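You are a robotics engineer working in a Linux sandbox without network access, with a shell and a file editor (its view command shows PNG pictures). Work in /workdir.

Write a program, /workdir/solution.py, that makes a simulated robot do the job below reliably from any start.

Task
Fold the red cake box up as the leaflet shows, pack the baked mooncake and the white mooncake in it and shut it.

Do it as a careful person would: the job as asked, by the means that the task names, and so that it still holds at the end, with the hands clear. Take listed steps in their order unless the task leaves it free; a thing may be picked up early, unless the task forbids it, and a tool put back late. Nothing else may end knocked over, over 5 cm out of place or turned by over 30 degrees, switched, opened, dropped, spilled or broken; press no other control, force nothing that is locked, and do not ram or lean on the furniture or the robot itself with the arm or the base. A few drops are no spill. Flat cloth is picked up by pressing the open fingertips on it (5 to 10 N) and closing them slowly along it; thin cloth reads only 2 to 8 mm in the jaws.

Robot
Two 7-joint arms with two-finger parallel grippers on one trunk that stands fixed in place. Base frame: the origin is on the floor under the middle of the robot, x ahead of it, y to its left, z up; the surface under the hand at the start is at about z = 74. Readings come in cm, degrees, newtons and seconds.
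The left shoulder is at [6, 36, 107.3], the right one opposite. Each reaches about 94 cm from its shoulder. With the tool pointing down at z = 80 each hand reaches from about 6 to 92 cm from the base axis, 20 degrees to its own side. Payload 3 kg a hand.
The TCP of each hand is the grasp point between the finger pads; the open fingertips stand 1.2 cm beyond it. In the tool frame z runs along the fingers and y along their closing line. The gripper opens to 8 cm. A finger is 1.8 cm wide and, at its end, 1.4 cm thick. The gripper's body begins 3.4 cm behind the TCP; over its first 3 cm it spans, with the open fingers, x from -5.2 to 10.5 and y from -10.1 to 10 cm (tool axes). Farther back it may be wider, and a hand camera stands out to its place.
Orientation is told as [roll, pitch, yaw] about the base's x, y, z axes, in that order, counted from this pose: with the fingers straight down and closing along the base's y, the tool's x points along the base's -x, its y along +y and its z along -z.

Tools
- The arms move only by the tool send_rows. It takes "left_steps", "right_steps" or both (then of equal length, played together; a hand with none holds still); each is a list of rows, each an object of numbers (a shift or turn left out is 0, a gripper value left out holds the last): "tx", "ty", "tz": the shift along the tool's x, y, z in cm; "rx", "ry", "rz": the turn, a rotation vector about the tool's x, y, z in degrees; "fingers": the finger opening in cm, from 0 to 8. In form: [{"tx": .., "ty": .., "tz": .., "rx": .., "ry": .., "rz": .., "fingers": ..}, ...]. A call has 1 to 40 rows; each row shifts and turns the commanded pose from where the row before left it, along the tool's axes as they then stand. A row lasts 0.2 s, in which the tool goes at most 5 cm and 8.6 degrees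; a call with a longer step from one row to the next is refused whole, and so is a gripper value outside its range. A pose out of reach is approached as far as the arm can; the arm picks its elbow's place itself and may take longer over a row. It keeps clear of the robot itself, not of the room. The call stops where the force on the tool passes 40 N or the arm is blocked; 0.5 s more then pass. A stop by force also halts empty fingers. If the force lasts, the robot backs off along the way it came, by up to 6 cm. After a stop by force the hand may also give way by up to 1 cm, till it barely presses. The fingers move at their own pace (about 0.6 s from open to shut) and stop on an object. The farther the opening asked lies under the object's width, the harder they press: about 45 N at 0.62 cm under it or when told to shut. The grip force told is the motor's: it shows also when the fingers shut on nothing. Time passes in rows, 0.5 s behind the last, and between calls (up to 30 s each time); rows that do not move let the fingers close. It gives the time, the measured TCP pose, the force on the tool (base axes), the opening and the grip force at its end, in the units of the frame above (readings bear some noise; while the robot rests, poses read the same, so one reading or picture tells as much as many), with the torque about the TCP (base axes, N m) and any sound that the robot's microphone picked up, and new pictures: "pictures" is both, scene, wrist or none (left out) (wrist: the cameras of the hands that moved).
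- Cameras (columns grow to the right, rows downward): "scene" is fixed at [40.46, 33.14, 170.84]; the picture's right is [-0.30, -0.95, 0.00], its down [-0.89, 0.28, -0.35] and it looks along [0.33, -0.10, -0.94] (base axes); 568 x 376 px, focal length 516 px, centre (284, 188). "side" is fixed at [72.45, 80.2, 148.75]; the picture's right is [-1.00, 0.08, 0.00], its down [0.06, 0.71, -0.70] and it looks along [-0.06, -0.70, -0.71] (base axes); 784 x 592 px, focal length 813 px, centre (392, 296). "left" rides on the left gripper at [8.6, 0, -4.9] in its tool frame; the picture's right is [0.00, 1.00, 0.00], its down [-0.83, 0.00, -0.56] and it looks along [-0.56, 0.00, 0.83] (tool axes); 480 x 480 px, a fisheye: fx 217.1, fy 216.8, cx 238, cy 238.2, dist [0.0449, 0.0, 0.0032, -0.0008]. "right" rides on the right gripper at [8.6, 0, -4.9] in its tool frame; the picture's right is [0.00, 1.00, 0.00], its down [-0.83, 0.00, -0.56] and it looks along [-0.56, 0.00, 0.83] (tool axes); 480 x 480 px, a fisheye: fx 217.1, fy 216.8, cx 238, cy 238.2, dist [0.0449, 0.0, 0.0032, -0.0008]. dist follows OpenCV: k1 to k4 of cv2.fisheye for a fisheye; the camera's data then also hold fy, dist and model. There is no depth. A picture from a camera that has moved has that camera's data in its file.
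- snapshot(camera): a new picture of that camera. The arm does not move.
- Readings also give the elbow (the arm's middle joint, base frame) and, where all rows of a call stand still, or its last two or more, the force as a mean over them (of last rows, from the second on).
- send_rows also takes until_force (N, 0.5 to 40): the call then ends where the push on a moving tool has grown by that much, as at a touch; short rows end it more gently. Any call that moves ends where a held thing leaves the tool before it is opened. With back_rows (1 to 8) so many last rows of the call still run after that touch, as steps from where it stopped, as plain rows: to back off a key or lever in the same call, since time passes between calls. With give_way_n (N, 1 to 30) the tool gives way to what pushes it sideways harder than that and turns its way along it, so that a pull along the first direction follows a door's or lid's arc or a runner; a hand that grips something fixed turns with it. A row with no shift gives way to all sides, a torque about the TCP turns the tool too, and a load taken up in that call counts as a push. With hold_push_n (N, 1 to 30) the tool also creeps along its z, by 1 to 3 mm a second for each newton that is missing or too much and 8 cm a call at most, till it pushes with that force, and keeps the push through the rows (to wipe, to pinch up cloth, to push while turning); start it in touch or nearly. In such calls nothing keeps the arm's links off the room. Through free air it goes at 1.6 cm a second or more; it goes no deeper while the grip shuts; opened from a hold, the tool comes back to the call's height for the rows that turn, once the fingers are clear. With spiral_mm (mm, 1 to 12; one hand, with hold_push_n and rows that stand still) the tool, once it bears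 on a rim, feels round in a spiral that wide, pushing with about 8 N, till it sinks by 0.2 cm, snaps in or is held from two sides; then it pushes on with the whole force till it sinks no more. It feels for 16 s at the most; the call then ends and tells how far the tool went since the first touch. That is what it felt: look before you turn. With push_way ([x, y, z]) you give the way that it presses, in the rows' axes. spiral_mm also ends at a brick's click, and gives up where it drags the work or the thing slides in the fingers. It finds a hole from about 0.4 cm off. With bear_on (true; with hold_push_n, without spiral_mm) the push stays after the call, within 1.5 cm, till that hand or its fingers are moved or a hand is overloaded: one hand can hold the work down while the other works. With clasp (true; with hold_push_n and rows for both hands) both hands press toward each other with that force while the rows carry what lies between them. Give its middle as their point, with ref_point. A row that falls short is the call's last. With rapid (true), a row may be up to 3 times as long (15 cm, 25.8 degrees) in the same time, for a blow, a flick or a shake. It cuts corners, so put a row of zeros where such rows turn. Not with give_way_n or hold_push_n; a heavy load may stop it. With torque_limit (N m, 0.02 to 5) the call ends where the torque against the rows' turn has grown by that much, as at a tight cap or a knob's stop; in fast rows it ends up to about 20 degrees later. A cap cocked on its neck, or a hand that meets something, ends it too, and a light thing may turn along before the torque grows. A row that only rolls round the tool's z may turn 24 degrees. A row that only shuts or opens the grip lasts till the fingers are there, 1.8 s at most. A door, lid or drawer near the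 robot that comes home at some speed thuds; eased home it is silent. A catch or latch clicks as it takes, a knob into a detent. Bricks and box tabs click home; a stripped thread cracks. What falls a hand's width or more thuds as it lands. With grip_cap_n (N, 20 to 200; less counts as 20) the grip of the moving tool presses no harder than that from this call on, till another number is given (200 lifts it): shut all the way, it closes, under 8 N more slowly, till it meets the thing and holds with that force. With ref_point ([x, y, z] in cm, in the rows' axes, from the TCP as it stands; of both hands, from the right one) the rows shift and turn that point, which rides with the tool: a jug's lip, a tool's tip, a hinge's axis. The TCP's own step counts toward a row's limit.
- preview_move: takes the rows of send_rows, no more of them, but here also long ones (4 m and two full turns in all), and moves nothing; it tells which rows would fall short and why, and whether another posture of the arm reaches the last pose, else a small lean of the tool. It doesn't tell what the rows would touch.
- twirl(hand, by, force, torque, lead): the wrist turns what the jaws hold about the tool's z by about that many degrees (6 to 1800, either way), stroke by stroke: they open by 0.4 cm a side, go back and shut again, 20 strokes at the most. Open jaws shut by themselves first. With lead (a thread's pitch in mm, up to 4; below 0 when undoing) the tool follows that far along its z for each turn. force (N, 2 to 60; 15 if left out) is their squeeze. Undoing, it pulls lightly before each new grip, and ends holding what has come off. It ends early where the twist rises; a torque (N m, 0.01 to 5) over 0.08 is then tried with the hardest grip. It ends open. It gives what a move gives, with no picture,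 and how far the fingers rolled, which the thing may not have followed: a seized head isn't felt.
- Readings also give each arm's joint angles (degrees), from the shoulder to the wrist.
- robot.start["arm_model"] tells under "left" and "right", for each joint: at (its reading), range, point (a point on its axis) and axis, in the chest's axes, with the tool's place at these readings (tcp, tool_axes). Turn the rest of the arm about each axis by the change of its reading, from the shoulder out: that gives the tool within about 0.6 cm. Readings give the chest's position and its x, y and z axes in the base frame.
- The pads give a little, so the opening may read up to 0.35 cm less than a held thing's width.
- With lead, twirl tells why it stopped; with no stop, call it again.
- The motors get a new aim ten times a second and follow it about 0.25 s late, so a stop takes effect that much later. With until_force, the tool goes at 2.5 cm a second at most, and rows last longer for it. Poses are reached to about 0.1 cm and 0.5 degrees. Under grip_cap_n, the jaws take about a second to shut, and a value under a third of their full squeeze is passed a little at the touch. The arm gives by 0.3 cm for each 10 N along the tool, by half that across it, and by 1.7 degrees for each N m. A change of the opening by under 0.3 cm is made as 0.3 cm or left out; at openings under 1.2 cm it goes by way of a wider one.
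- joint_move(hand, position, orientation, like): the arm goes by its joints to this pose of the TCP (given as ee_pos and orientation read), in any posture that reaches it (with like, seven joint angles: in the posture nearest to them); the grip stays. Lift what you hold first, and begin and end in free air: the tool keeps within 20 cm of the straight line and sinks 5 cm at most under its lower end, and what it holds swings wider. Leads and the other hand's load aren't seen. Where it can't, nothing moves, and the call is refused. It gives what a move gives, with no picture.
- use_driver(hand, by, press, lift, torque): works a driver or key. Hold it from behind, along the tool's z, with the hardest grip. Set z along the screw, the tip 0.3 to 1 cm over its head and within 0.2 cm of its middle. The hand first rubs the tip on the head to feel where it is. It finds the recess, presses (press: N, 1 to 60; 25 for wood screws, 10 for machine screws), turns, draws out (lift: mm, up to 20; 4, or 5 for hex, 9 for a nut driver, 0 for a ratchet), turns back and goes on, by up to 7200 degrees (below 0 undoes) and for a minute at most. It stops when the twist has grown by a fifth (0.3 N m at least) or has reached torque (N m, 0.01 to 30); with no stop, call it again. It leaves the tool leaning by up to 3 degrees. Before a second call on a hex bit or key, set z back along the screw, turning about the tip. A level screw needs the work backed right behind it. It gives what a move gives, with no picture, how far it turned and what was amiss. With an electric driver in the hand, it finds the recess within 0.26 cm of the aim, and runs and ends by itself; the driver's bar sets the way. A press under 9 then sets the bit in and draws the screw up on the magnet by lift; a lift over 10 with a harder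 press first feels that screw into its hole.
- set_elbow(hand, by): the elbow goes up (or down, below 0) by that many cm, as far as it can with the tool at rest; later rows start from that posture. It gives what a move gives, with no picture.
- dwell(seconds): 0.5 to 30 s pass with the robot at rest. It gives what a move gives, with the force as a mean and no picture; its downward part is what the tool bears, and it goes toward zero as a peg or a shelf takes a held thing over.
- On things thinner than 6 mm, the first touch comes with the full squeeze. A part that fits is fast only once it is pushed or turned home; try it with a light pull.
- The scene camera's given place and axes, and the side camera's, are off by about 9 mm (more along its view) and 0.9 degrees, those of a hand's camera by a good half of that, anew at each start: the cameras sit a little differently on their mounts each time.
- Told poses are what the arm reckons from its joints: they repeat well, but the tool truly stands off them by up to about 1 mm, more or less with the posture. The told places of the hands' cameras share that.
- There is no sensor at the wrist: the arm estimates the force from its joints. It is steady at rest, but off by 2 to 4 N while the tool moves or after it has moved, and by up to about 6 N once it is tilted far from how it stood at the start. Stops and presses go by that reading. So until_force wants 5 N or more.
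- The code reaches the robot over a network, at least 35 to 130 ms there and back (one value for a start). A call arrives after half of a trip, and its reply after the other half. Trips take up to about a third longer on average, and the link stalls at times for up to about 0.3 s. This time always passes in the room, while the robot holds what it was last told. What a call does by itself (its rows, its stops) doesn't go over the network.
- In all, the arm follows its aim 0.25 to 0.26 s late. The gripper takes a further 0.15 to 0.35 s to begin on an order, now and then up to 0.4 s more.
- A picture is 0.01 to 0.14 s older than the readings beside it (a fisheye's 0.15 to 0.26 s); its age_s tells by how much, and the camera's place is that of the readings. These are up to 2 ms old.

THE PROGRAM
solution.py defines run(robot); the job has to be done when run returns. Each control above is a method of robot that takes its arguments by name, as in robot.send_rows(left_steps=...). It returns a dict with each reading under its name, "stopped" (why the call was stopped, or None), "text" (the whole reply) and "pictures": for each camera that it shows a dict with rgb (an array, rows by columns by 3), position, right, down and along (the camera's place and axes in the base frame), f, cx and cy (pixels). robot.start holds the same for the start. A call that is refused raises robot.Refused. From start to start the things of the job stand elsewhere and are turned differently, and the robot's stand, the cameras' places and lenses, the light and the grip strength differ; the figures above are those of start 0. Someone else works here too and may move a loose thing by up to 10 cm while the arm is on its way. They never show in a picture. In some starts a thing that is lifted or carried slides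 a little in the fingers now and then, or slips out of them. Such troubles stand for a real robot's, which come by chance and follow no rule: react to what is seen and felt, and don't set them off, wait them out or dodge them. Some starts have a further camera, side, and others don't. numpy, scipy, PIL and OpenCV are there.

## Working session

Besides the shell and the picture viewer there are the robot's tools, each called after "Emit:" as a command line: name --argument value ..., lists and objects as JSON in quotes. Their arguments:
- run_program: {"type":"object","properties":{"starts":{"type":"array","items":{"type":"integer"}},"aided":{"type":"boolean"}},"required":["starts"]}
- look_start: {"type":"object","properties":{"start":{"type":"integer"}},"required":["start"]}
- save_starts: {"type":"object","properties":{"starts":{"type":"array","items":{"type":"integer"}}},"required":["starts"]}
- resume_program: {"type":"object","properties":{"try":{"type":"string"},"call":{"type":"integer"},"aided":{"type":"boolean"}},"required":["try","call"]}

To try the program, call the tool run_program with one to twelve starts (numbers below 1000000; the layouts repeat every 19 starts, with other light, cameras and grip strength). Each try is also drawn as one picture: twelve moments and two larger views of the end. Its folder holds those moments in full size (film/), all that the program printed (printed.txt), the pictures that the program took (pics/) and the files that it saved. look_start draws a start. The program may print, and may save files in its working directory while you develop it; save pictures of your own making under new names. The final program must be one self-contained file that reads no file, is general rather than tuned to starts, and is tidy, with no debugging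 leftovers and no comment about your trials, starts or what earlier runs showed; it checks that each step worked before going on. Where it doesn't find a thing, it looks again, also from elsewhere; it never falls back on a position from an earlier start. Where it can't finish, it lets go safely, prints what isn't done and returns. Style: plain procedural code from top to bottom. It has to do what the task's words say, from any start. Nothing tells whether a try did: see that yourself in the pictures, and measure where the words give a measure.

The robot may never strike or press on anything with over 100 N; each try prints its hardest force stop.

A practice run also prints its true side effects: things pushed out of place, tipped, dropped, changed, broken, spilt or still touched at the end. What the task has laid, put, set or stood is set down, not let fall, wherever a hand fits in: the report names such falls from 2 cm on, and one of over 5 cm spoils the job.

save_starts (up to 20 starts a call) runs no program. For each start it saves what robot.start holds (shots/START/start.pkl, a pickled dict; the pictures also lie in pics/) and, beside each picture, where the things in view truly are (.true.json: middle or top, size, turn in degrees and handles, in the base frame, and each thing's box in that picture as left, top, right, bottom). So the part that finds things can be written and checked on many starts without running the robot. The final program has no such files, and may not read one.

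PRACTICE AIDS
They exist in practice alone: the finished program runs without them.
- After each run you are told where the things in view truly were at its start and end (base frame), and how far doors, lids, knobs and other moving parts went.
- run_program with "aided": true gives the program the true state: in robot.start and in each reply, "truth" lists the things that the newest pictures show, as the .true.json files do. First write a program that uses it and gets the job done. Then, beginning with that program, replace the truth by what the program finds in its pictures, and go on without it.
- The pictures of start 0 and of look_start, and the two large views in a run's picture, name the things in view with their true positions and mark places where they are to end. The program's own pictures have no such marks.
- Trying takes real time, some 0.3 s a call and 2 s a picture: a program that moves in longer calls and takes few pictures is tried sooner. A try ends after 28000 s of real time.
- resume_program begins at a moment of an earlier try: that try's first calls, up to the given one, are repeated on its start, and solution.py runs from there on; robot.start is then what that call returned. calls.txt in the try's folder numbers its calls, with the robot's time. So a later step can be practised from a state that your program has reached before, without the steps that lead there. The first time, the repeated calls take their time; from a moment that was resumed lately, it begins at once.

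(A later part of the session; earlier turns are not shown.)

```bash
cd /workdir; cat > w/common.py <<'E'
import json,pickle,numpy as np,cv2
def truth(i):
    T={}
    for c in ['scene','side','left','right']:
        try:
            for t in json.load(open(f'/workdir/shots/{i}/pics/000_{c}.true.json'))['things']: T[t['name']]=t
        except FileNotFoundError: pass
    return T
def start(i): return pickle.load(open(f'/workdir/shots/{i}/start.pkl','rb'))
def project(p,X):
    X=np.asarray(X,float)-np.asarray(p['position'])
    x,y,z=X@np.asarray(p['right']),X@np.asarray(p['down']),X@np.asarray(p['along'])
    if p.get('model')=='fisheye':
        r=np.hypot(x,y)+1e-9; th=np.arctan2(r,z); k=p['dist']
        d=th*(1+k[0]*th**2+k[1]*th**4+k[2]*th**6+k[3]*th**8)
        return np.stack([p['cx']+p['f']*d*x/r,p['cy']+p['fy']*d*y/r],-1)
    return np.stack([p['cx']+p['f']*x/z,p['cy']+p.get('fy',p['f'])*y/z],-1)
E
python3 - <<'E'
import sys; sys.path.insert(0,'w')
from common import *
from collections import defaultdict
D=defaultdict(list)
for i in range(19):
    T=truth(i); b=T['red cake box']
    # refine yaw
    ls,rs=T.get('red cake box left side'),T.get('red cake box right side')
    a=np.radians(b['yaw']-90); u=np.array([np.cos(a),np.sin(a)]); v=np.array([-u[1],u[0]])
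    L=lambda p: [(np.array(p[:2])-b['centre'][:2])@u,(np.array(p[:2])-b['centre'][:2])@v,p[2]]
    for n,t in T.items():
        if 'pivot' in t:
            D[n,'c'].append(L(t['centre'])); D[n,'p'].append(L(t['pivot'])); D[n,'now'].append([t['now']]+t['shut_open'])
            for h in t.get('handles',[]): D[n,'h'].append(L(h))
        elif 'inside' in n: D[n,'t'].append(L(t['top']))
        elif 'mooncake' not in n and n!='red cake box': print(i,t)
    s=start(i)
    print(i,{c:(p['rgb'].shape[:2],np.round(p['position']),p['f'],p.get('model'),p.get('dist')) for c,p in s['pictures'].items() if c in('scene','side')})
for k in sorted(D): print(k,len(D[k]),np.round(np.mean(D[k],0),2),np.round(np.std(D[k],0),2))
E
```

```text
0 {'scene': ((376, 568), array([ 40.,  33., 171.]), 516.5, None, None), 'side': ((592, 784), array([ 72.,  80., 149.]), 813.3, None, None)}
1 {'name': 'cake box leaflet', 'centre': [70.7, -37.2, 87.3], 'size': [42.0, 19.3, 26.5], 'yaw': 175.0, 'tilt': 0, 'foot_top_z': [74.0, 100.5], 'box': [75, 178, 276, 435]}
1 {'scene': ((376, 568), array([ 81.,  16., 174.]), 422.9, None, None), 'side': ((592, 784), array([ 19.,  26., 162.]), 540.5, None, None)}
2 {'name': 'cake box leaflet', 'centre': [55.3, -30.1, 87.3], 'size': [42.0, 19.3, 26.5], 'yaw': 179.0, 'tilt': 0, 'foot_top_z': [74.0, 100.5], 'box': [6, -22, 287, 388]}
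2 {'scene': ((376, 568), array([ 85.,  35., 205.]), 515.8, None, None), 'side': ((592, 784), array([155.,  45., 157.]), 813.3, None, None)}
3 {'name': 'cake box leaflet', 'centre': [84.4, -1.9, 87.3], 'size': [42.0, 19.3, 26.5], 'yaw': -137.0, 'tilt': 0, 'foot_top_z': [74.0, 100.5], 'box': [125, 252, 332, 394]}
3 {'scene': ((376, 568), array([ 56.,  39., 173.]), 433.4, None, None), 'side': ((592, 784), array([ 67.,  97., 182.]), 813.3, None, None)}
4 {'name': 'cake box leaflet', 'centre': [57.9, -48.3, 87.3], 'size': [42.0, 19.3, 26.5], 'yaw': -174.0, 'tilt': 0, 'foot_top_z': [74.0, 100.5], 'box': [-5, -23, 249, 423]}
4 {'scene': ((376, 568), array([ 43.,   0., 168.]), 380.4, None, None), 'side': ((592, 784), array([120.,  20., 132.]), 813.3, None, None)}
5 {'name': 'cake box leaflet', 'centre': [65.9, -42.0, 87.3], 'size': [42.0, 19.3, 26.5], 'yaw': 178.0, 'tilt': 0, 'foot_top_z': [74.0, 100.5], 'box': [-15, 50, 206, 377]}
5 {'scene': ((376, 568), array([ 58.,  10., 177.]), 432.0, None, None), 'side': ((592, 784), array([124.,  35., 134.]), 782.9, None, None)}
6 {'name': 'cake box leaflet', 'centre': [63.2, -40.8, 87.3], 'size': [42.0, 19.3, 26.5], 'yaw': 168.0, 'tilt': 0, 'foot_top_z': [74.0, 100.5], 'box': [14, 128, 259, 402]}
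6 {'scene': ((376, 568), array([ 82.,  15., 173.]), 349.4, None, None), 'side': ((592, 784), array([142.,   9., 182.]), 813.3, None, None)}
7 {'name': 'cake box leaflet', 'centre': [57.8, -31.5, 87.3], 'size': [42.0, 19.3, 26.5], 'yaw': -177.0, 'tilt': 0, 'foot_top_z': [74.0, 100.5], 'box': [-9, -23, 238, 410]}
7 {'scene': ((376, 568), array([ 69.,  18., 174.]), 406.9, None, None), 'side': ((592, 784), array([118.,  45., 135.]), 796.9, None, None)}
8 {'name': 'cake box leaflet', 'centre': [57.5, -33.3, 87.3], 'size': [42.0, 19.3, 26.5], 'yaw': -166.0, 'tilt': 0, 'foot_top_z': [74.0, 100.5], 'box': [-11, -22, 276, 396]}
8 {'scene': ((376, 568), array([ 31.,  15., 167.]), 413.4, None, None), 'side': ((592, 784), array([100.,  55., 138.]), 813.3, None, None)}
9 {'name': 'cake box leaflet', 'centre': [61.2, -39.7, 87.3], 'size': [42.0, 19.3, 26.5], 'yaw': -174.0, 'tilt': 0, 'foot_top_z': [74.0, 100.5], 'box': [-13, -5, 243, 390]}
9 {'scene': ((376, 568), array([ 82.,  19., 164.]), 372.3, None, None), 'side': ((592, 784), array([123.,  69., 153.]), 813.3, None, None)}
10 {'name': 'cake box leaflet', 'centre': [77.0, -7.7, 87.3], 'size': [42.0, 19.3, 26.5], 'yaw': -134.0, 'tilt': 0, 'foot_top_z': [74.0, 100.5], 'box': [33, 196, 278, 399]}
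10 {'scene': ((376, 568), array([ 46.,  71., 201.]), 516.5, None, None), 'side': ((592, 784), array([ 89.,  84., 141.]), 677.1, None, None)}
11 {'name': 'cake box leaflet', 'centre': [67.4, -36.9, 87.3], 'size': [42.0, 19.3, 26.5], 'yaw': -167.0, 'tilt': 0, 'foot_top_z': [74.0, 100.5], 'box': [-7, 137, 238, 412]}
11 {'scene': ((376, 568), array([ 28.,   9., 166.]), 398.9, None, None), 'side': ((592, 784), array([100.,  45., 143.]), 741.5, None, None)}
12 {'name': 'cake box leaflet', 'centre': [81.8, -6.6, 87.3], 'size': [42.0, 19.3, 26.5], 'yaw': -137.0, 'tilt': 0, 'foot_top_z': [74.0, 100.5], 'box': [97, 121, 335, 383]}
12 {'name': 'cake board', 'centre': [81.3, 35.2, 74.4], 'size': [9.0, 18.0, 0.8], 'yaw': -167.0, 'tilt': 0, 'foot_top_z': [74.0, 74.8], 'box': [387, 200, 447, 248]}
12 {'scene': ((376, 568), array([ 35.,  29., 172.]), 484.6, None, None), 'side': ((592, 784), array([ 80.,  87., 138.]), 729.9, None, None)}
13 {'scene': ((376, 568), array([ 55.,  -8., 173.]), 516.5, None, None), 'side': ((592, 784), array([105.,  24., 134.]), 744.9, None, None)}
14 {'name': 'cake box leaflet', 'centre': [60.3, -53.8, 87.3], 'size': [42.0, 19.3, 26.5], 'yaw': 169.0, 'tilt': 0, 'foot_top_z': [74.0, 100.5], 'box': [-2, -11, 284, 433]}
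14 {'scene': ((376, 568), array([ 73.,  10., 171.]), 486.8, None, None), 'side': ((592, 784), array([137., -18., 135.]), 758.2, None, None)}
15 {'name': 'cake box leaflet', 'centre': [68.4, -42.2, 87.3], 'size': [42.0, 19.3, 26.5], 'yaw': 179.0, 'tilt': 0, 'foot_top_z': [74.0, 100.5], 'box': [100, 175, 263, 413]}
15 {'scene': ((376, 568), array([ 84.,   4., 168.]), 319.5, None, None), 'side': ((592, 784), array([157.,  27., 150.]), 813.3, None, None)}
16 {'name': 'cake box leaflet', 'centre': [80.9, -1.6, 87.3], 'size': [42.0, 19.3, 26.5], 'yaw': -136.0, 'tilt': 0, 'foot_top_z': [74.0, 100.5], 'box': [128, 212, 345, 391]}
16 {'scene': ((376, 568), array([ 36.,  26., 173.]), 370.4, None, None), 'side': ((592, 784), array([ 75.,  85., 146.]), 734.8, None, None)}
17 {'name': 'cake box leaflet', 'centre': [52.7, -37.5, 87.3], 'size': [42.0, 19.3, 26.5], 'yaw': 174.0, 'tilt': 0, 'foot_top_z': [74.0, 100.5], 'box': [-14, 94, 249, 408]}
17 {'scene': ((376, 568), array([ 83.,  19., 169.]), 450.6, None, None), 'side': ((592, 784), array([163.,  54., 200.]), 813.3, None, None)}
18 {'name': 'cake box leaflet', 'centre': [60.1, -32.1, 87.3], 'size': [42.0, 19.3, 26.5], 'yaw': -178.0, 'tilt': 0, 'foot_top_z': [74.0, 100.5], 'box': [-5, -23, 260, 425]}
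18 {'scene': ((376, 568), array([ 31.,  31., 202.]), 516.5, None, None), 'side': ((592, 784), array([ -8.,  20., 132.]), 619.1, None, None)}
('red cake box back wall', 'c') 19 [-9.09 -0.   74.1 ] [0.05 0.06 0.  ]
('red cake box back wall', 'now') 19 [ 0. 90.  0.] [0. 0. 0.]
('red cake box back wall', 'p') 19 [-6.67e+00 -2.00e-02  7.41e+01] [0.04 0.05 0.  ]
('red cake box front wall', 'c') 15 [ 9.090e+00 -2.000e-02  7.411e+01] [0.04 0.06 0.02]
('red cake box front wall', 'now') 15 [ 0. 90.  0.] [0. 0. 0.]
('red cake box front wall', 'p') 15 [ 6.65  0.   74.11] [0.04 0.04 0.02]
('red cake box inner wall', 'c') 6 [1.454e+01 2.000e-02 7.412e+01] [0.03 0.08 0.04]
('red cake box inner wall', 'h') 6 [ 1.609e+01 -1.000e-02  7.410e+01] [0.04 0.06 0.  ]
('red cake box inner wall', 'now') 6 [ 0. 90.  0.] [0. 0. 0.]
('red cake box inner wall', 'p') 6 [12.16  0.   74.12] [0.02 0.08 0.04]
('red cake box inside', 't') 19 [-0.17  0.   74.3 ] [0.05 0.04 0.  ]
('red cake box left back ear', 'c') 18 [ -9.01 -11.05  74.1 ] [0.07 0.06 0.  ]
('red cake box left back ear', 'h') 18 [-11.05 -10.09  74.1 ] [0.07 0.07 0.  ]
('red cake box left back ear', 'now') 18 [ 0. 90.  0.] [0. 0. 0.]
('red cake box left back ear', 'p') 18 [ -6.32 -11.13  74.1 ] [0.08 0.04 0.  ]
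('red cake box left front ear', 'c') 16 [  9.25 -11.06  74.1 ] [0.08 0.07 0.  ]
('red cake box left front ear', 'h') 16 [ 11.51 -10.09  74.1 ] [0.08 0.08 0.  ]
('red cake box left front ear', 'now') 16 [ 0. 90.  0.] [0. 0. 0.]
('red cake box left front ear', 'p') 16 [  6.32 -11.13  74.1 ] [0.09 0.04 0.  ]
('red cake box left lid wing', 'c') 15 [-17.9  -10.    74.11] [0.07 0.1  0.02]
('red cake box left lid wing', 'h') 15 [-19.01 -11.41  74.11] [0.08 0.11 0.02]
('red cake box left lid wing', 'now') 15 [ 0. 90.  0.] [0. 0. 0.]
('red cake box left lid wing', 'p') 15 [-17.62  -8.21  74.11] [0.06 0.1  0.02]
('red cake box left side', 'c') 18 [  0.   -11.06  74.11] [0.07 0.04 0.02]
('red cake box left side', 'now') 18 [ 0. 90.  0.] [0. 0. 0.]
('red cake box left side', 'p') 18 [-1.000e-02 -8.660e+00  7.411e+01] [0.08 0.04 0.02]
('red cake box lid', 'c') 15 [-1.762e+01  1.000e-02  7.410e+01] [0.04 0.08 0.  ]
('red cake box lid', 'now') 15 [ 0. 90.  0.] [0. 0. 0.]
('red cake box lid', 'p') 15 [-11.46   0.    74.1 ] [0.04 0.06 0.  ]
('red cake box lid flap', 'c') 11 [-2.572e+01 -1.000e-02  7.410e+01] [0.03 0.15 0.  ]
('red cake box lid flap', 'h') 11 [-2.695e+01 -2.000e-02  7.410e+01] [0.02 0.15 0.  ]
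('red cake box lid flap', 'now') 11 [ 0. 90.  0.] [0. 0. 0.]
('red cake box lid flap', 'p') 11 [-2.375e+01 -1.000e-02  7.410e+01] [0.04 0.13 0.  ]
('red cake box right back ear', 'c') 17 [-9.03 11.05 74.1 ] [0.07 0.05 0.  ]
('red cake box right back ear', 'h') 17 [-11.07  10.63  74.1 ] [0.05 0.08 0.  ]
('red cake box right back ear', 'now') 17 [ 0. 90.  0.] [0. 0. 0.]
('red cake box right back ear', 'p') 17 [-6.32 11.14 74.1 ] [0.06 0.04 0.  ]
('red cake box right front ear', 'c') 14 [ 9.24 11.05 74.11] [0.06 0.08 0.03]
('red cake box right front ear', 'h') 14 [11.53 10.63 74.11] [0.05 0.07 0.03]
('red cake box right front ear', 'now') 14 [ 0. 90.  0.] [0. 0. 0.]
('red cake box right front ear', 'p') 14 [ 6.33 11.12 74.11] [0.06 0.06 0.03]
('red cake box right lid wing', 'c') 15 [-17.92   9.98  74.11] [0.05 0.1  0.02]
('red cake box right lid wing', 'h') 15 [-19.03  11.38  74.11] [0.06 0.1  0.02]
('red cake box right lid wing', 'now') 15 [ 0. 90.  0.] [0. 0. 0.]
('red cake box right lid wing', 'p') 15 [-17.65   8.18  74.11] [0.04 0.1  0.02]
('red cake box right side', 'c') 18 [ 0.   11.06 74.11] [0.06 0.03 0.02]
('red cake box right side', 'now') 18 [ 0. 90.  0.] [0. 0. 0.]
('red cake box right side', 'p') 18 [-1.000e-02  8.650e+00  7.411e+01] [0.05 0.05 0.02]
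('red cake box wall top', 'c') 13 [ 1.182e+01 -1.000e-02  7.411e+01] [0.04 0.06 0.03]
('red cake box wall top', 'now') 13 [ 0. 90.  0.] [0. 0. 0.]
('red cake box wall top', 'p') 13 [ 1.146e+01 -2.000e-02  7.411e+01] [0.04 0.07 0.03]
```

```bash
cd /workdir; python3 - <<'E'
import sys; sys.path.insert(0,'w')
from common import *
for i,c in [(0,'side')]:
    T=truth(i); b=T['red cake box']; s=start(i)
    a=np.radians(b['yaw']-90); u=np.array([np.cos(a),np.sin(a),0]); v=np.array([-u[1],u[0],0])
    U,V=np.meshgrid(np.arange(-32,22,1/30),np.arange(18,-18,-1/30))
    X=np.array(b['centre'])+U[...,None]*u+V[...,None]*v
    p=s['pictures'][c]; m=project(p,X).astype(np.float32)
    im=cv2.remap(p['rgb'][...,::-1].copy(),m[...,0],m[...,1],cv2.INTER_CUBIC)
    cv2.imwrite('w/blank.png',im)
ims=[cv2.imread(f'shots/{i}/pics/000_side.png') for i in range(19)]
ims=[cv2.putText(cv2.resize(x,(480,360),interpolation=cv2.INTER_AREA),str(i),(5,30),0,1,(0,255,255),2) for i,x in enumerate(ims)]
ims.append(ims[0]*0)
cv2.imwrite('w/all.png',np.vstack([np.hstack(ims[i*4:i*4+4]) for i in range(5)]))
E
```

```text
(no output)
```

View /workdir/w/blank.png

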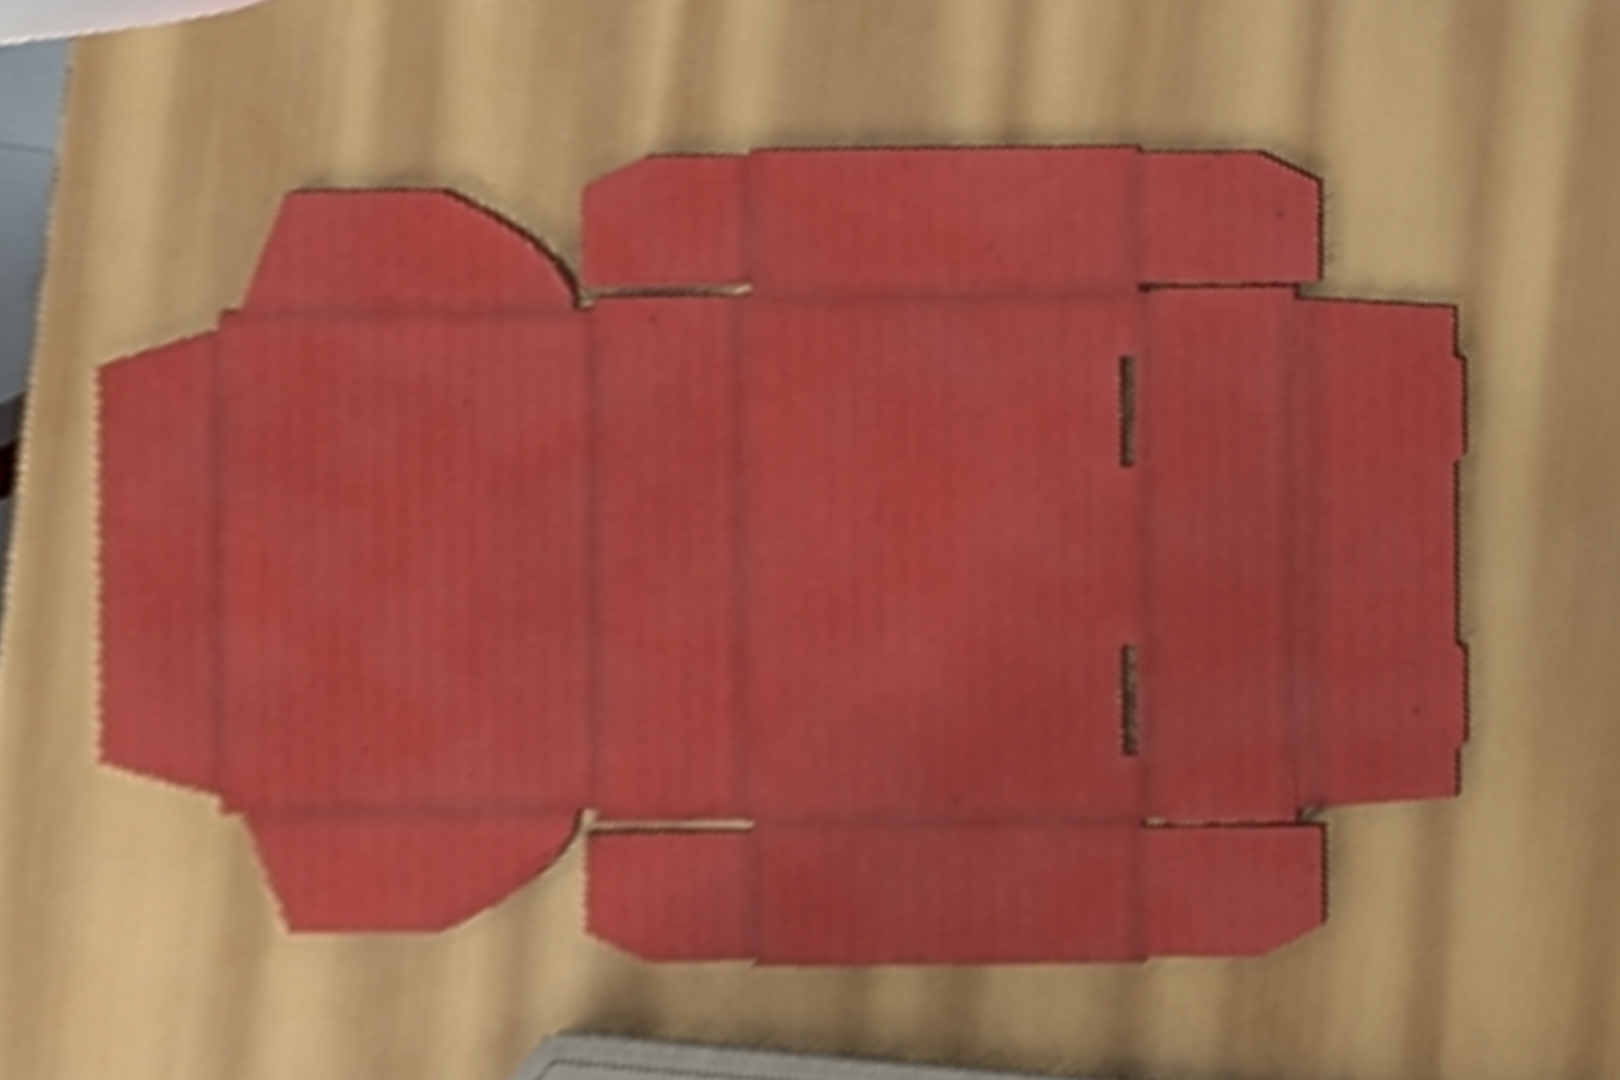

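View /workdir/w/all.png

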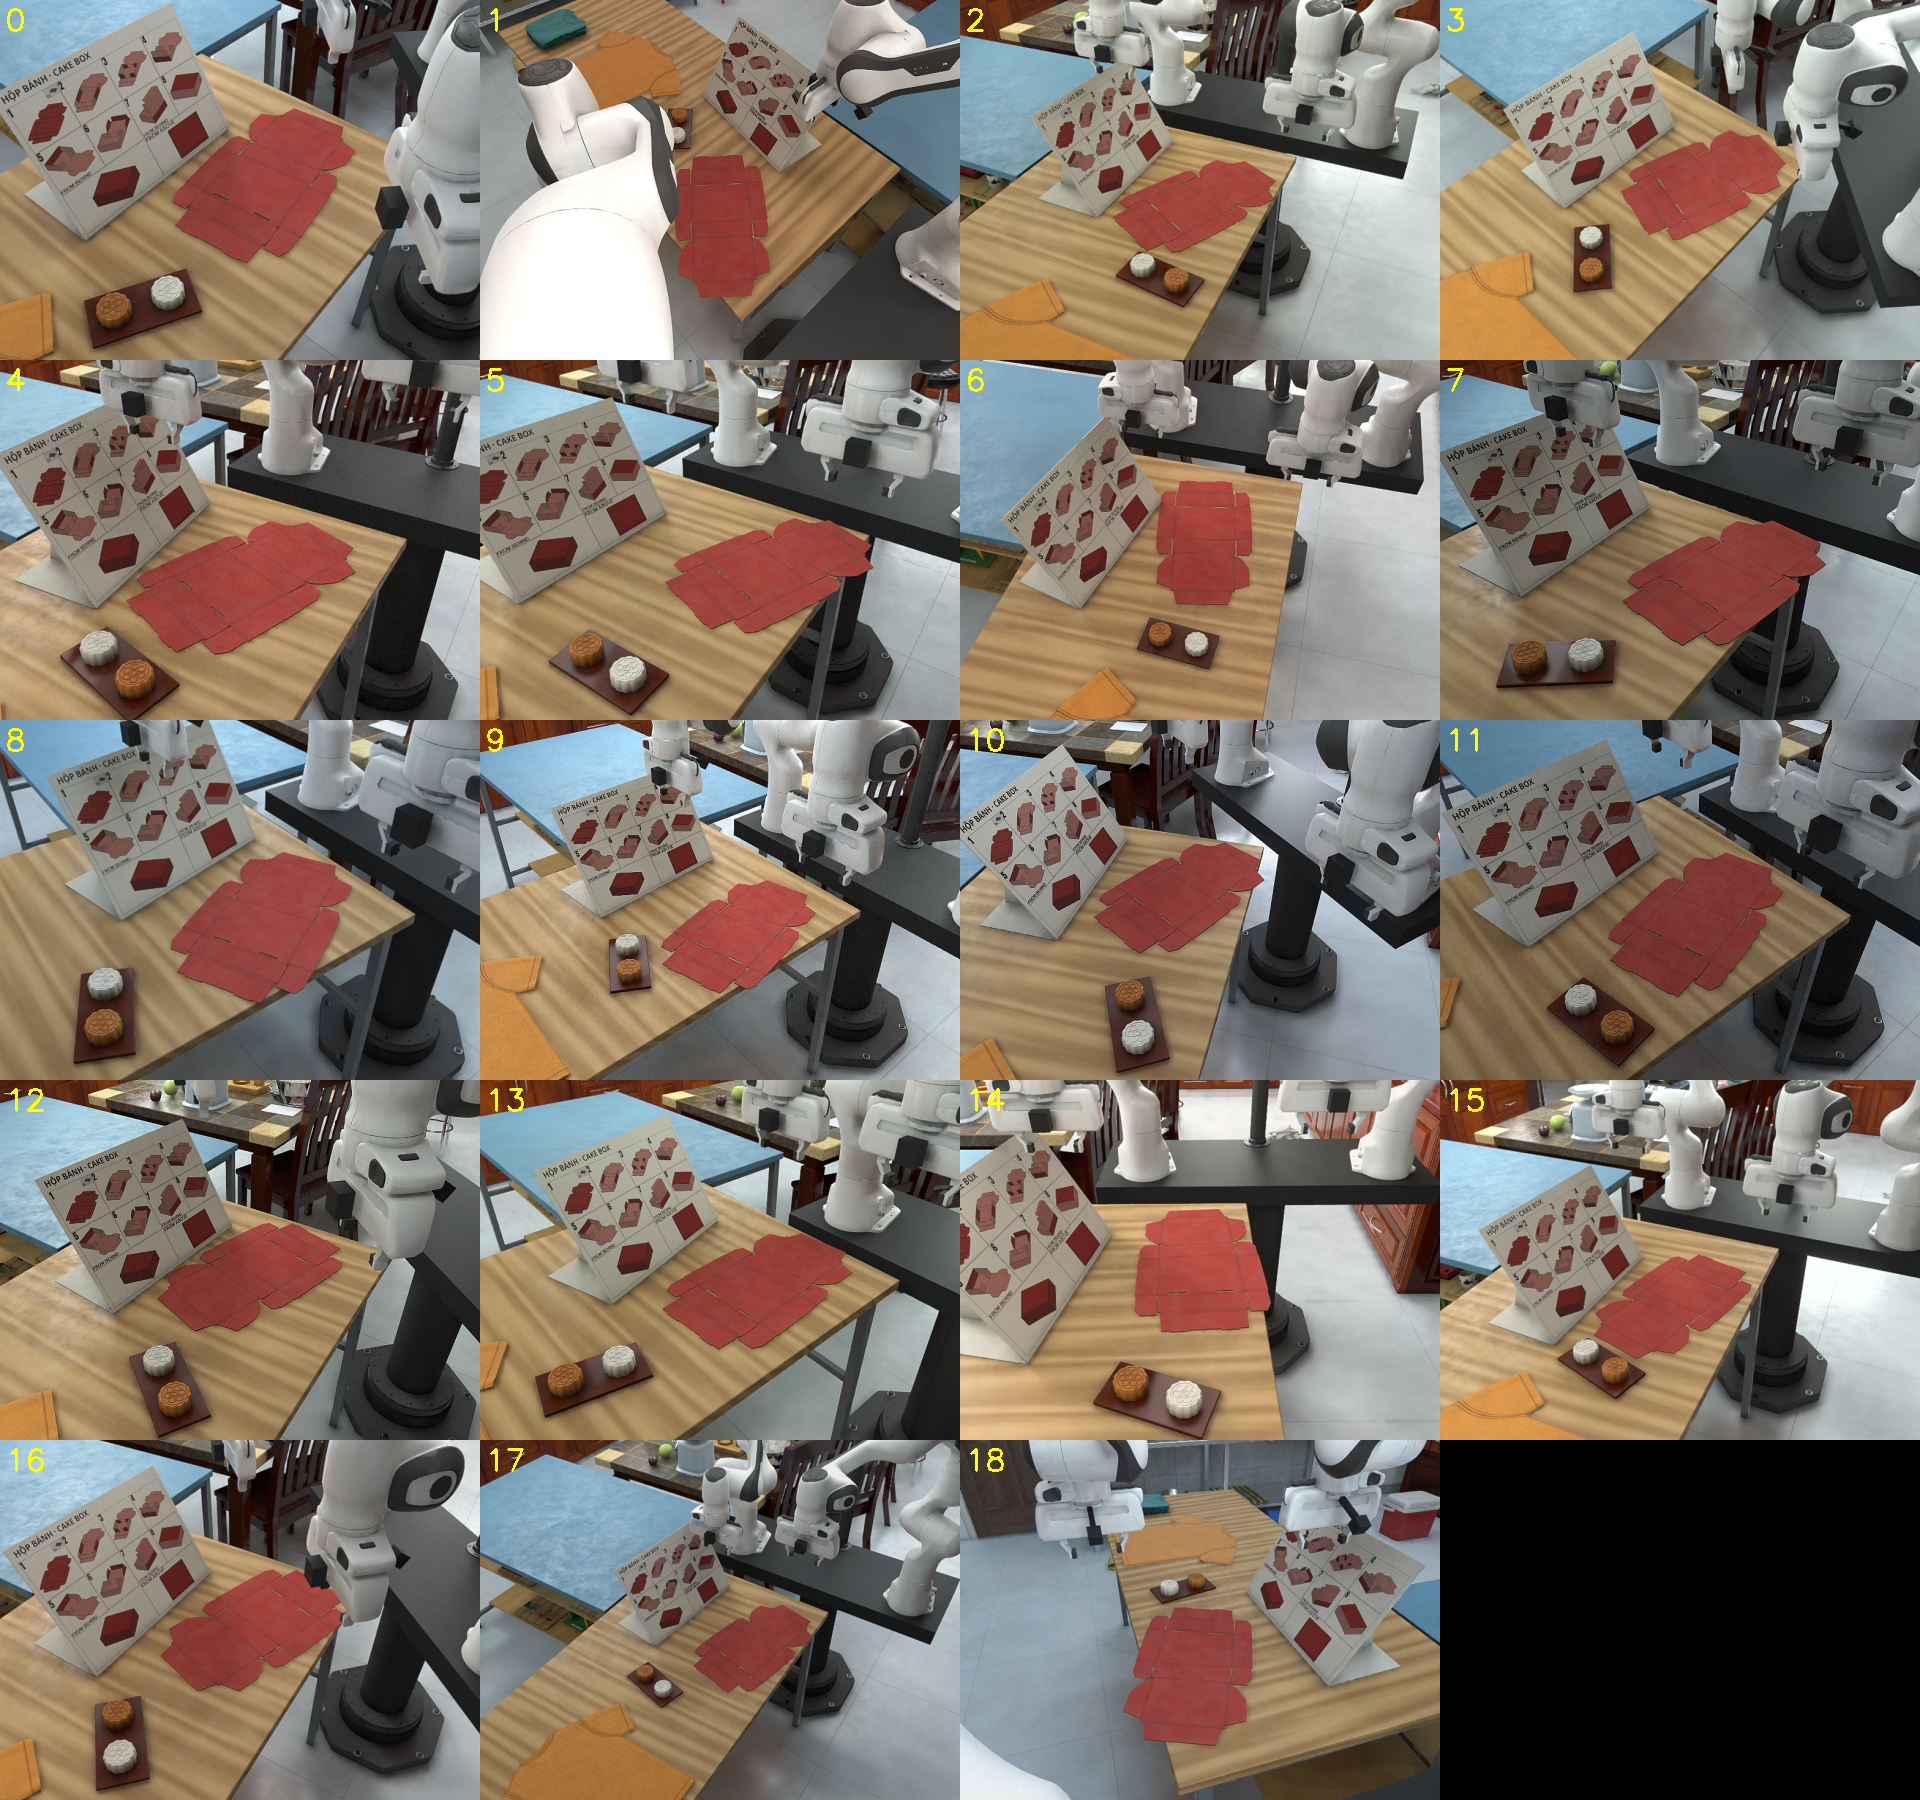

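```bash
cd /workdir
cat > w/lib0.py <<'E'
import time
import numpy as np
import cv2
from scipy.spatial.transform import Rotation as Rot
np.set_printoptions(precision=2, suppress=True, linewidth=200)
DOWN = np.diag([-1.0, 1.0, -1.0])
S = {}
def unit(v):
    v = np.asarray(v, float); return v / np.linalg.norm(v)
def rot(axis, deg):
    return Rot.from_rotvec(unit(axis) * np.radians(deg)).as_matrix()
def measured(h):
    r = S['r']
    return np.array(r[h + '_ee_pos'], float), Rot.from_euler('xyz', r[h + '_orientation'], degrees=True).as_matrix() @ DOWN
def begin(robot):
    S['robot'] = robot; S['r'] = robot.start
    S['cmd'] = {h: measured(h) for h in ('left', 'right')}
    S['T'] = {}
    note(robot.start)
def note(r):
    if 'left_ee_pos' in r: S['r'] = r
    t = r.get('truth')
    if t:
        for x in (t['things'] if isinstance(t, dict) and 'things' in t else t): S['T'][x['name']] = x
    return r
def rows_for(h, way, step=4.0, turn=8.0):
    p, R = S['cmd'][h]; rows = []
    for w in way:
        q, Q = np.asarray(w[0], float), w[1]
        rv = Rot.from_matrix(R.T @ Q).as_rotvec()
        n = max(1, int(np.ceil(max(np.linalg.norm(q - p) / step, np.degrees(np.linalg.norm(rv)) / turn))))
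        d = (q - p) / n
        for i in range(n):
            t = R.T @ d; a = np.degrees(rv / n)
            row = dict(tx=t[0], ty=t[1], tz=t[2], rx=a[0], ry=a[1], rz=a[2])
            if len(w) > 2: row['fingers'] = w[2]
            p = p + d; R = R @ Rot.from_rotvec(rv / n).as_matrix()
            rows.append(({k: float(v) for k, v in row.items()}, p, R))
    return rows
def go(h, way, step=4.0, turn=8.0, **kw):
    rows = rows_for(h, way, step, turn)
    pics = kw.pop('pictures', None)
    for i in range(0, len(rows), 40):
        part = rows[i:i + 40]
        k = dict(kw)
        if pics and i + 40 >= len(rows): k['pictures'] = pics
        r = note(S['robot'].send_rows(**{h + '_steps': [x[0] for x in part]}, **k))
        S['cmd'][h] = part[-1][1:]
        if r['stopped'] or 'hold_push_n' in kw or 'give_way_n' in kw:
            S['cmd'][h] = measured(h)
        if r['stopped']:
            print('  stopped', h, r['stopped']); break
    return r
def frame(z, y):
    z = unit(z); y = np.asarray(y, float); y = unit(y - z * (y @ z))
    return np.column_stack([np.cross(y, z), y, z])
def show(h, tag=''):
    r = S['r']; p, R = measured(h)
    print(tag, h, 't', r['clock'], 'p', p, 'err', p - S['cmd'][h][0], 'F', r[h + '_wrist_force'], 'w', r[h + '_grip_width'], r[h + '_gripper_force'])
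def angles():
    return {n[13:]: t['now'] for n, t in S['T'].items() if 'now' in t and abs(t['now']) > 0.5}
def boxframe():
    b = S['T']['red cake box']; a = np.radians(b['yaw'] - 90)
    u = np.array([np.cos(a), np.sin(a), 0]); v = np.array([-u[1], u[0], 0])
    return np.array([b['centre'][0], b['centre'][1], 74.0]), u, v
Z = np.array([0, 0, 1.0])
E
cat > w/e1.py <<'E'
def run(robot):
    begin(robot)
    print(type(robot.start['truth']), len(robot.start['truth']))
    t=time.time()
    r=go('left',[([50,20,95],DOWN,3.0)]); print(r['text']); print(r.keys(), time.time()-t); print(len(r.get('truth',[])))
    r=go('right',[([48,-5,100],DOWN,3.0)])
    # left hand horizontal under right camera
    R=frame([0,-1,0],[-1,0,0])
    r=note(robot.joint_move(hand='left',position=[50,10,90],orientation=[float(x) for x in Rot.from_matrix(R@DOWN.T).as_euler('xyz',degrees=True)])); print(r['text'],time.time()-t)
    S['cmd']['left']=measured('left')
    go('right',[([48,-16,96],rot([0,0,1],90)@DOWN,8.0)])
    r=go('left',[([48,-12,90],R,3.0)],pictures='both'); print(r['text'],time.time()-t)
    r=note(robot.snapshot(camera='right')); print(r['text'],r.keys(),time.time()-t)
    r=go('left',[([48,-12,90],R,0.0)]*5); show('left')
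    r=note(robot.snapshot(camera='right'))
    r=note(robot.snapshot(camera='side'))
    print(robot.preview_move(right_steps=[dict(tz=10)]))
    r=go('left',[([50,15,95],R,0.0)]); show('left')
    c,u,v=boxframe()
    go('right',[([40,-12,85],DOWN,0.0)])
    go('right',[([40,-12,77],DOWN,0.0)]); show('right')
    for z in np.arange(75.6,74.5,-0.1):
        go('right',[([40,-12,z],DOWN,0.0)]*3); show('right')
    go('right',[([40,-12,77],DOWN,0.0),([52,-4,77],DOWN,0.0)]); show('right')
    for z in np.arange(75.6,74.5,-0.1):
        go('right',[([52,-4,z],DOWN,0.0)]*3); show('right')
    go('right',[([52,-4,77],DOWN,0.0)]); show('right')
    r=go('right',[([52,-4,74],DOWN,0.0)],step=0.2,until_force=6); print(r['text'])
    r=go('right',[([52,-4,77],DOWN,0.0)]); show('right')
    print(time.time()-t)
E
cat w/lib0.py w/e1.py > solution.py
```

```text
(no output)
```

Emit:
run_program --starts '[0]' --aided true

```text
start 0: the program ran to its end; ended at 51 s after 39 calls; force stops 0; side effects: none; picture: runs/002_start0/film.png
truly, at the start (base frame, cm): red cake box middle [63.1, 10.4, 74.1], turned 142.0 degrees; baked mooncake middle [89.4, 37.1, 76.1], turned 36.0 degrees; red cake box inside top [63.0, 10.3, 74.3], turned 142.0 degrees; white mooncake middle [80.7, 34.6, 76.1], turned 36.0 degrees; red cake box lid middle [52.3, -3.5, 74.1], turned to -0.0 degrees (shut 90.0, open 0.0); red cake box lid flap middle [47.3, -9.9, 74.1], turned to 0.0 degrees (shut 90.0, open 0.0); red cake box right lid wing middle [44.2, 2.4, 74.1], turned to 0.0 degrees (shut 90.0, open 0.0); red cake box back wall middle [57.6, 3.2, 74.1], turned to -0.0 degrees (shut 90.0, open 0.0); red cake box left lid wing middle [60.0, -9.9, 74.1], turned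 to 0.0 degrees (shut 90.0, open 0.0); red cake box right back ear middle [48.9, 10.1, 74.1], turned to 0.0 degrees (shut 90.0, open 0.0); red cake box left back ear middle [66.3, -3.5, 74.1], turned to 0.0 degrees (shut 90.0, open 0.0); red cake box right side middle [54.4, 17.2, 74.1], turned to 0.0 degrees (shut 90.0, open 0.0); red cake box left side middle [71.9, 3.6, 74.1], turned to 0.0 degrees (shut 90.0, open 0.0); red cake box right front ear middle [60.1, 24.5, 74.1], turned to -0.0 degrees (shut 90.0, open 0.0); red cake box front wall middle [68.7, 17.6, 74.1], turned to -0.0 degrees (shut 90.0, open 0.0); red cake box wall top middle [70.4, 19.7, 74.1], turned to -0.0 degrees (shut 90.0, open 0.0)
truly, at the end (base frame, cm): red cake box middle [63.1, 10.4, 74.2], turned 142.0 degrees; baked mooncake middle [89.4, 37.1, 76.1], turned 36.0 degrees; red cake box inside top [63.0, 10.3, 74.3], turned 142.0 degrees; white mooncake middle [80.7, 34.6, 76.1], turned 36.0 degrees; red cake box lid middle [52.3, -3.5, 74.1], turned to 0.0 degrees (shut 90.0, open 0.0); red cake box lid flap middle [47.3, -9.9, 74.2], turned to 0.0 degrees (shut 90.0, open 0.0); red cake box back wall middle [57.6, 3.2, 74.2], turned to -0.0 degrees (shut 90.0, open 0.0); red cake box left lid wing middle [60.0, -9.9, 74.2], turned to 0.0 degrees (shut 90.0, open 0.0); red cake box right lid wing middle [44.3, 2.4, 74.2], turned to 0.0 degrees (shut 90.0, open 0.0); red cake box left back ear middle [66.3, -3.5, 74.2], turned to 0.0 degrees (shut 90.0, open 0.0); red cake box right back ear middle [48.9, 10.1, 74.2], turned to 0.0 degrees (shut 90.0, open 0.0); red cake box right side middle [54.4, 17.2, 74.2], turned to -0.0 degrees (shut 90.0, open 0.0); red cake box left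 side middle [71.9, 3.6, 74.2], turned to -0.0 degrees (shut 90.0, open 0.0); red cake box right front ear middle [60.1, 24.5, 74.2], turned to 0.0 degrees (shut 90.0, open 0.0); red cake box front wall middle [68.7, 17.6, 74.2], turned to 0.0 degrees (shut 90.0, open 0.0); red cake box wall top middle [70.4, 19.7, 74.1], turned to 0.0 degrees (shut 90.0, open 0.0)
truly, parts that move: red cake box lid turns from 90 (shut) to 0 (open) degrees: -0 at the start, -0 to -0 on the way, 0 at the end; red cake box lid flap turns from 90 (shut) to 0 (open) degrees: 0 at the start, 0 to 0 on the way, 0 at the end; red cake box right lid wing turns from 90 (shut) to 0 (open) degrees: 0 at the start, 0 to 0 on the way, 0 at the end; red cake box back wall turns from 90 (shut) to 0 (open) degrees: -0 at the start, -0 to -0 on the way, -0 at the end; red cake box left lid wing turns from 90 (shut) to 0 (open) degrees: 0 at the start, 0 to 0 on the way, 0 at the end; red cake box right back ear turns from 90 (shut) to 0 (open) degrees: 0 at the start, 0 to 0 on the way, 0 at the end; red cake box left back ear turns from 90 (shut) to 0 (open) degrees: 0 at the start, 0 to 0 on the way, 0 at the end; red cake box right side turns from 90 (shut) to 0 (open) degrees: 0 at the start, 0 to 0 on the way, -0 at the end
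 34.9
 right t 32.6 p [ 40.04 -12.07  75.19] err [ 0.04 -0.07  0.59] F [-2.7, -1.2, 15.3] w 0.0 34.6
 right t 34.2 p [52.01 -4.02 77.  ] err [ 0.01 -0.02  0.  ] F [-0.6, 2.0, 0.5] w 0.0 34.4
 right t 35.4 p [52.   -4.01 75.58] err [ 0.   -0.01 -0.02] F [-0.1, -0.2, 0.4] w 0.0 34.8
 right t 36.5 p [51.98 -4.04 75.51] err [-0.02 -0.04  0.01] F [-0.6, -0.6, 1.6] w 0.0 34.5
 right t 37.7 p [51.98 -4.04 75.51] err [-0.02 -0.04  0.11] F [-0.8, -1.0, 3.1] w 0.0 34.9
 right t 38.8 p [51.98 -4.04 75.51] err [-0.02 -0.04  0.21] F [-1.7, -1.6, 5.3] w 0.0 34.8
 right t 40.0 p [51.98 -4.04 75.51] err [-0.02 -0.04  0.31] F [-2.5, -2.2, 7.7] w 0.0 34.9
 right t 41.1 p [51.98 -4.04 75.5 ] err [-0.02 -0.04  0.4 ] F [-3.4, -2.8, 10.0] w 0.0 34.7
 right t 42.2 p [51.98 -4.04 75.5 ] err [-0.02 -0.04  0.5 ] F [-4.2, -3.3, 12.3] w 0.0 34.7
 right t 43.4 p [51.98 -4.04 75.5 ] err [-0.02 -0.04  0.6 ] F [-5.0, -4.0, 14.8] w 0.0 34.8
 right t 44.5 p [51.98 -4.04 75.49] err [-0.02 -0.04  0.69] F [-5.9, -4.7, 17.0] w 0.0 35.1
 right t 45.7 p [51.98 -4.04 75.49] err [-0.02 -0.04  0.79] F [-6.7, -5.2, 19.4] w 0.0 34.5
 right t 46.8 p [51.98 -4.04 75.49] err [-0.02 -0.04  0.89] F [-7.4, -5.8, 21.7] w 0.0 35.0
 right t 47.7 p [51.98 -4.03 76.9 ] err [-0.02 -0.03 -0.1 ] F [0.0, 0.4, -1.0] w 0.0 35.2
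  stopped right stopped in row 9 (right hand): the force on the tool changed by as much as was asked; the commanded pose now lies on the row's line, as far along as the tool got
clock: 50.2
left_ee_pos: [50.04, 15.01, 94.93]
left_orientation: [-22.8, 90.0, 67.1]
left_wrist_force: [-0.2, -2.7, 1.6]
left_wrist_torque: [0.38, 0.11, 0.02]
left_grip_width: 0.0
left_gripper_force: 35.2
left_joint angles: [-33.5, 21.5, 34.5, 138.5, 84.2, 79.4, 24.1]
left_elbow: [23.49, 42.0, 134.19]
right_ee_pos: [52.02, -4.02, 75.53]
right_orientation: [0.0, -0.1, -0.1]
right_wrist_force: [0.4, 2.3, 0.6]
right_wrist_torque: [-0.24, 0.14, -0.03]
right_grip_width: 0.0
right_gripper_force: 35.2
right_joint angles: [31.2, 35.0, 3.1, 122.5, -4.7, 22.5, 38.2]
right_elbow: [26.99, -22.71, 128.5]
right joints allow a turn about the tool's z of: [120.0, -280.0]
chest position: [0.01, 0.02, 107.3]
chest axes: [[1.0, 0.0, 0.0], [0.0, 1.0, 0.0], [0.0, 0.0, 1.0]]
stopped in row 9 (right hand): the force on the tool changed by as much as was asked; the commanded pose now lies on the row's line, as far along as the tool got
 right t 50.9 p [51.96 -4.04 76.94] err [-0.04 -0.04 -0.06] F [0.9, 1.0, -0.1] w 0.0 35.0
53.78545093536377
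```

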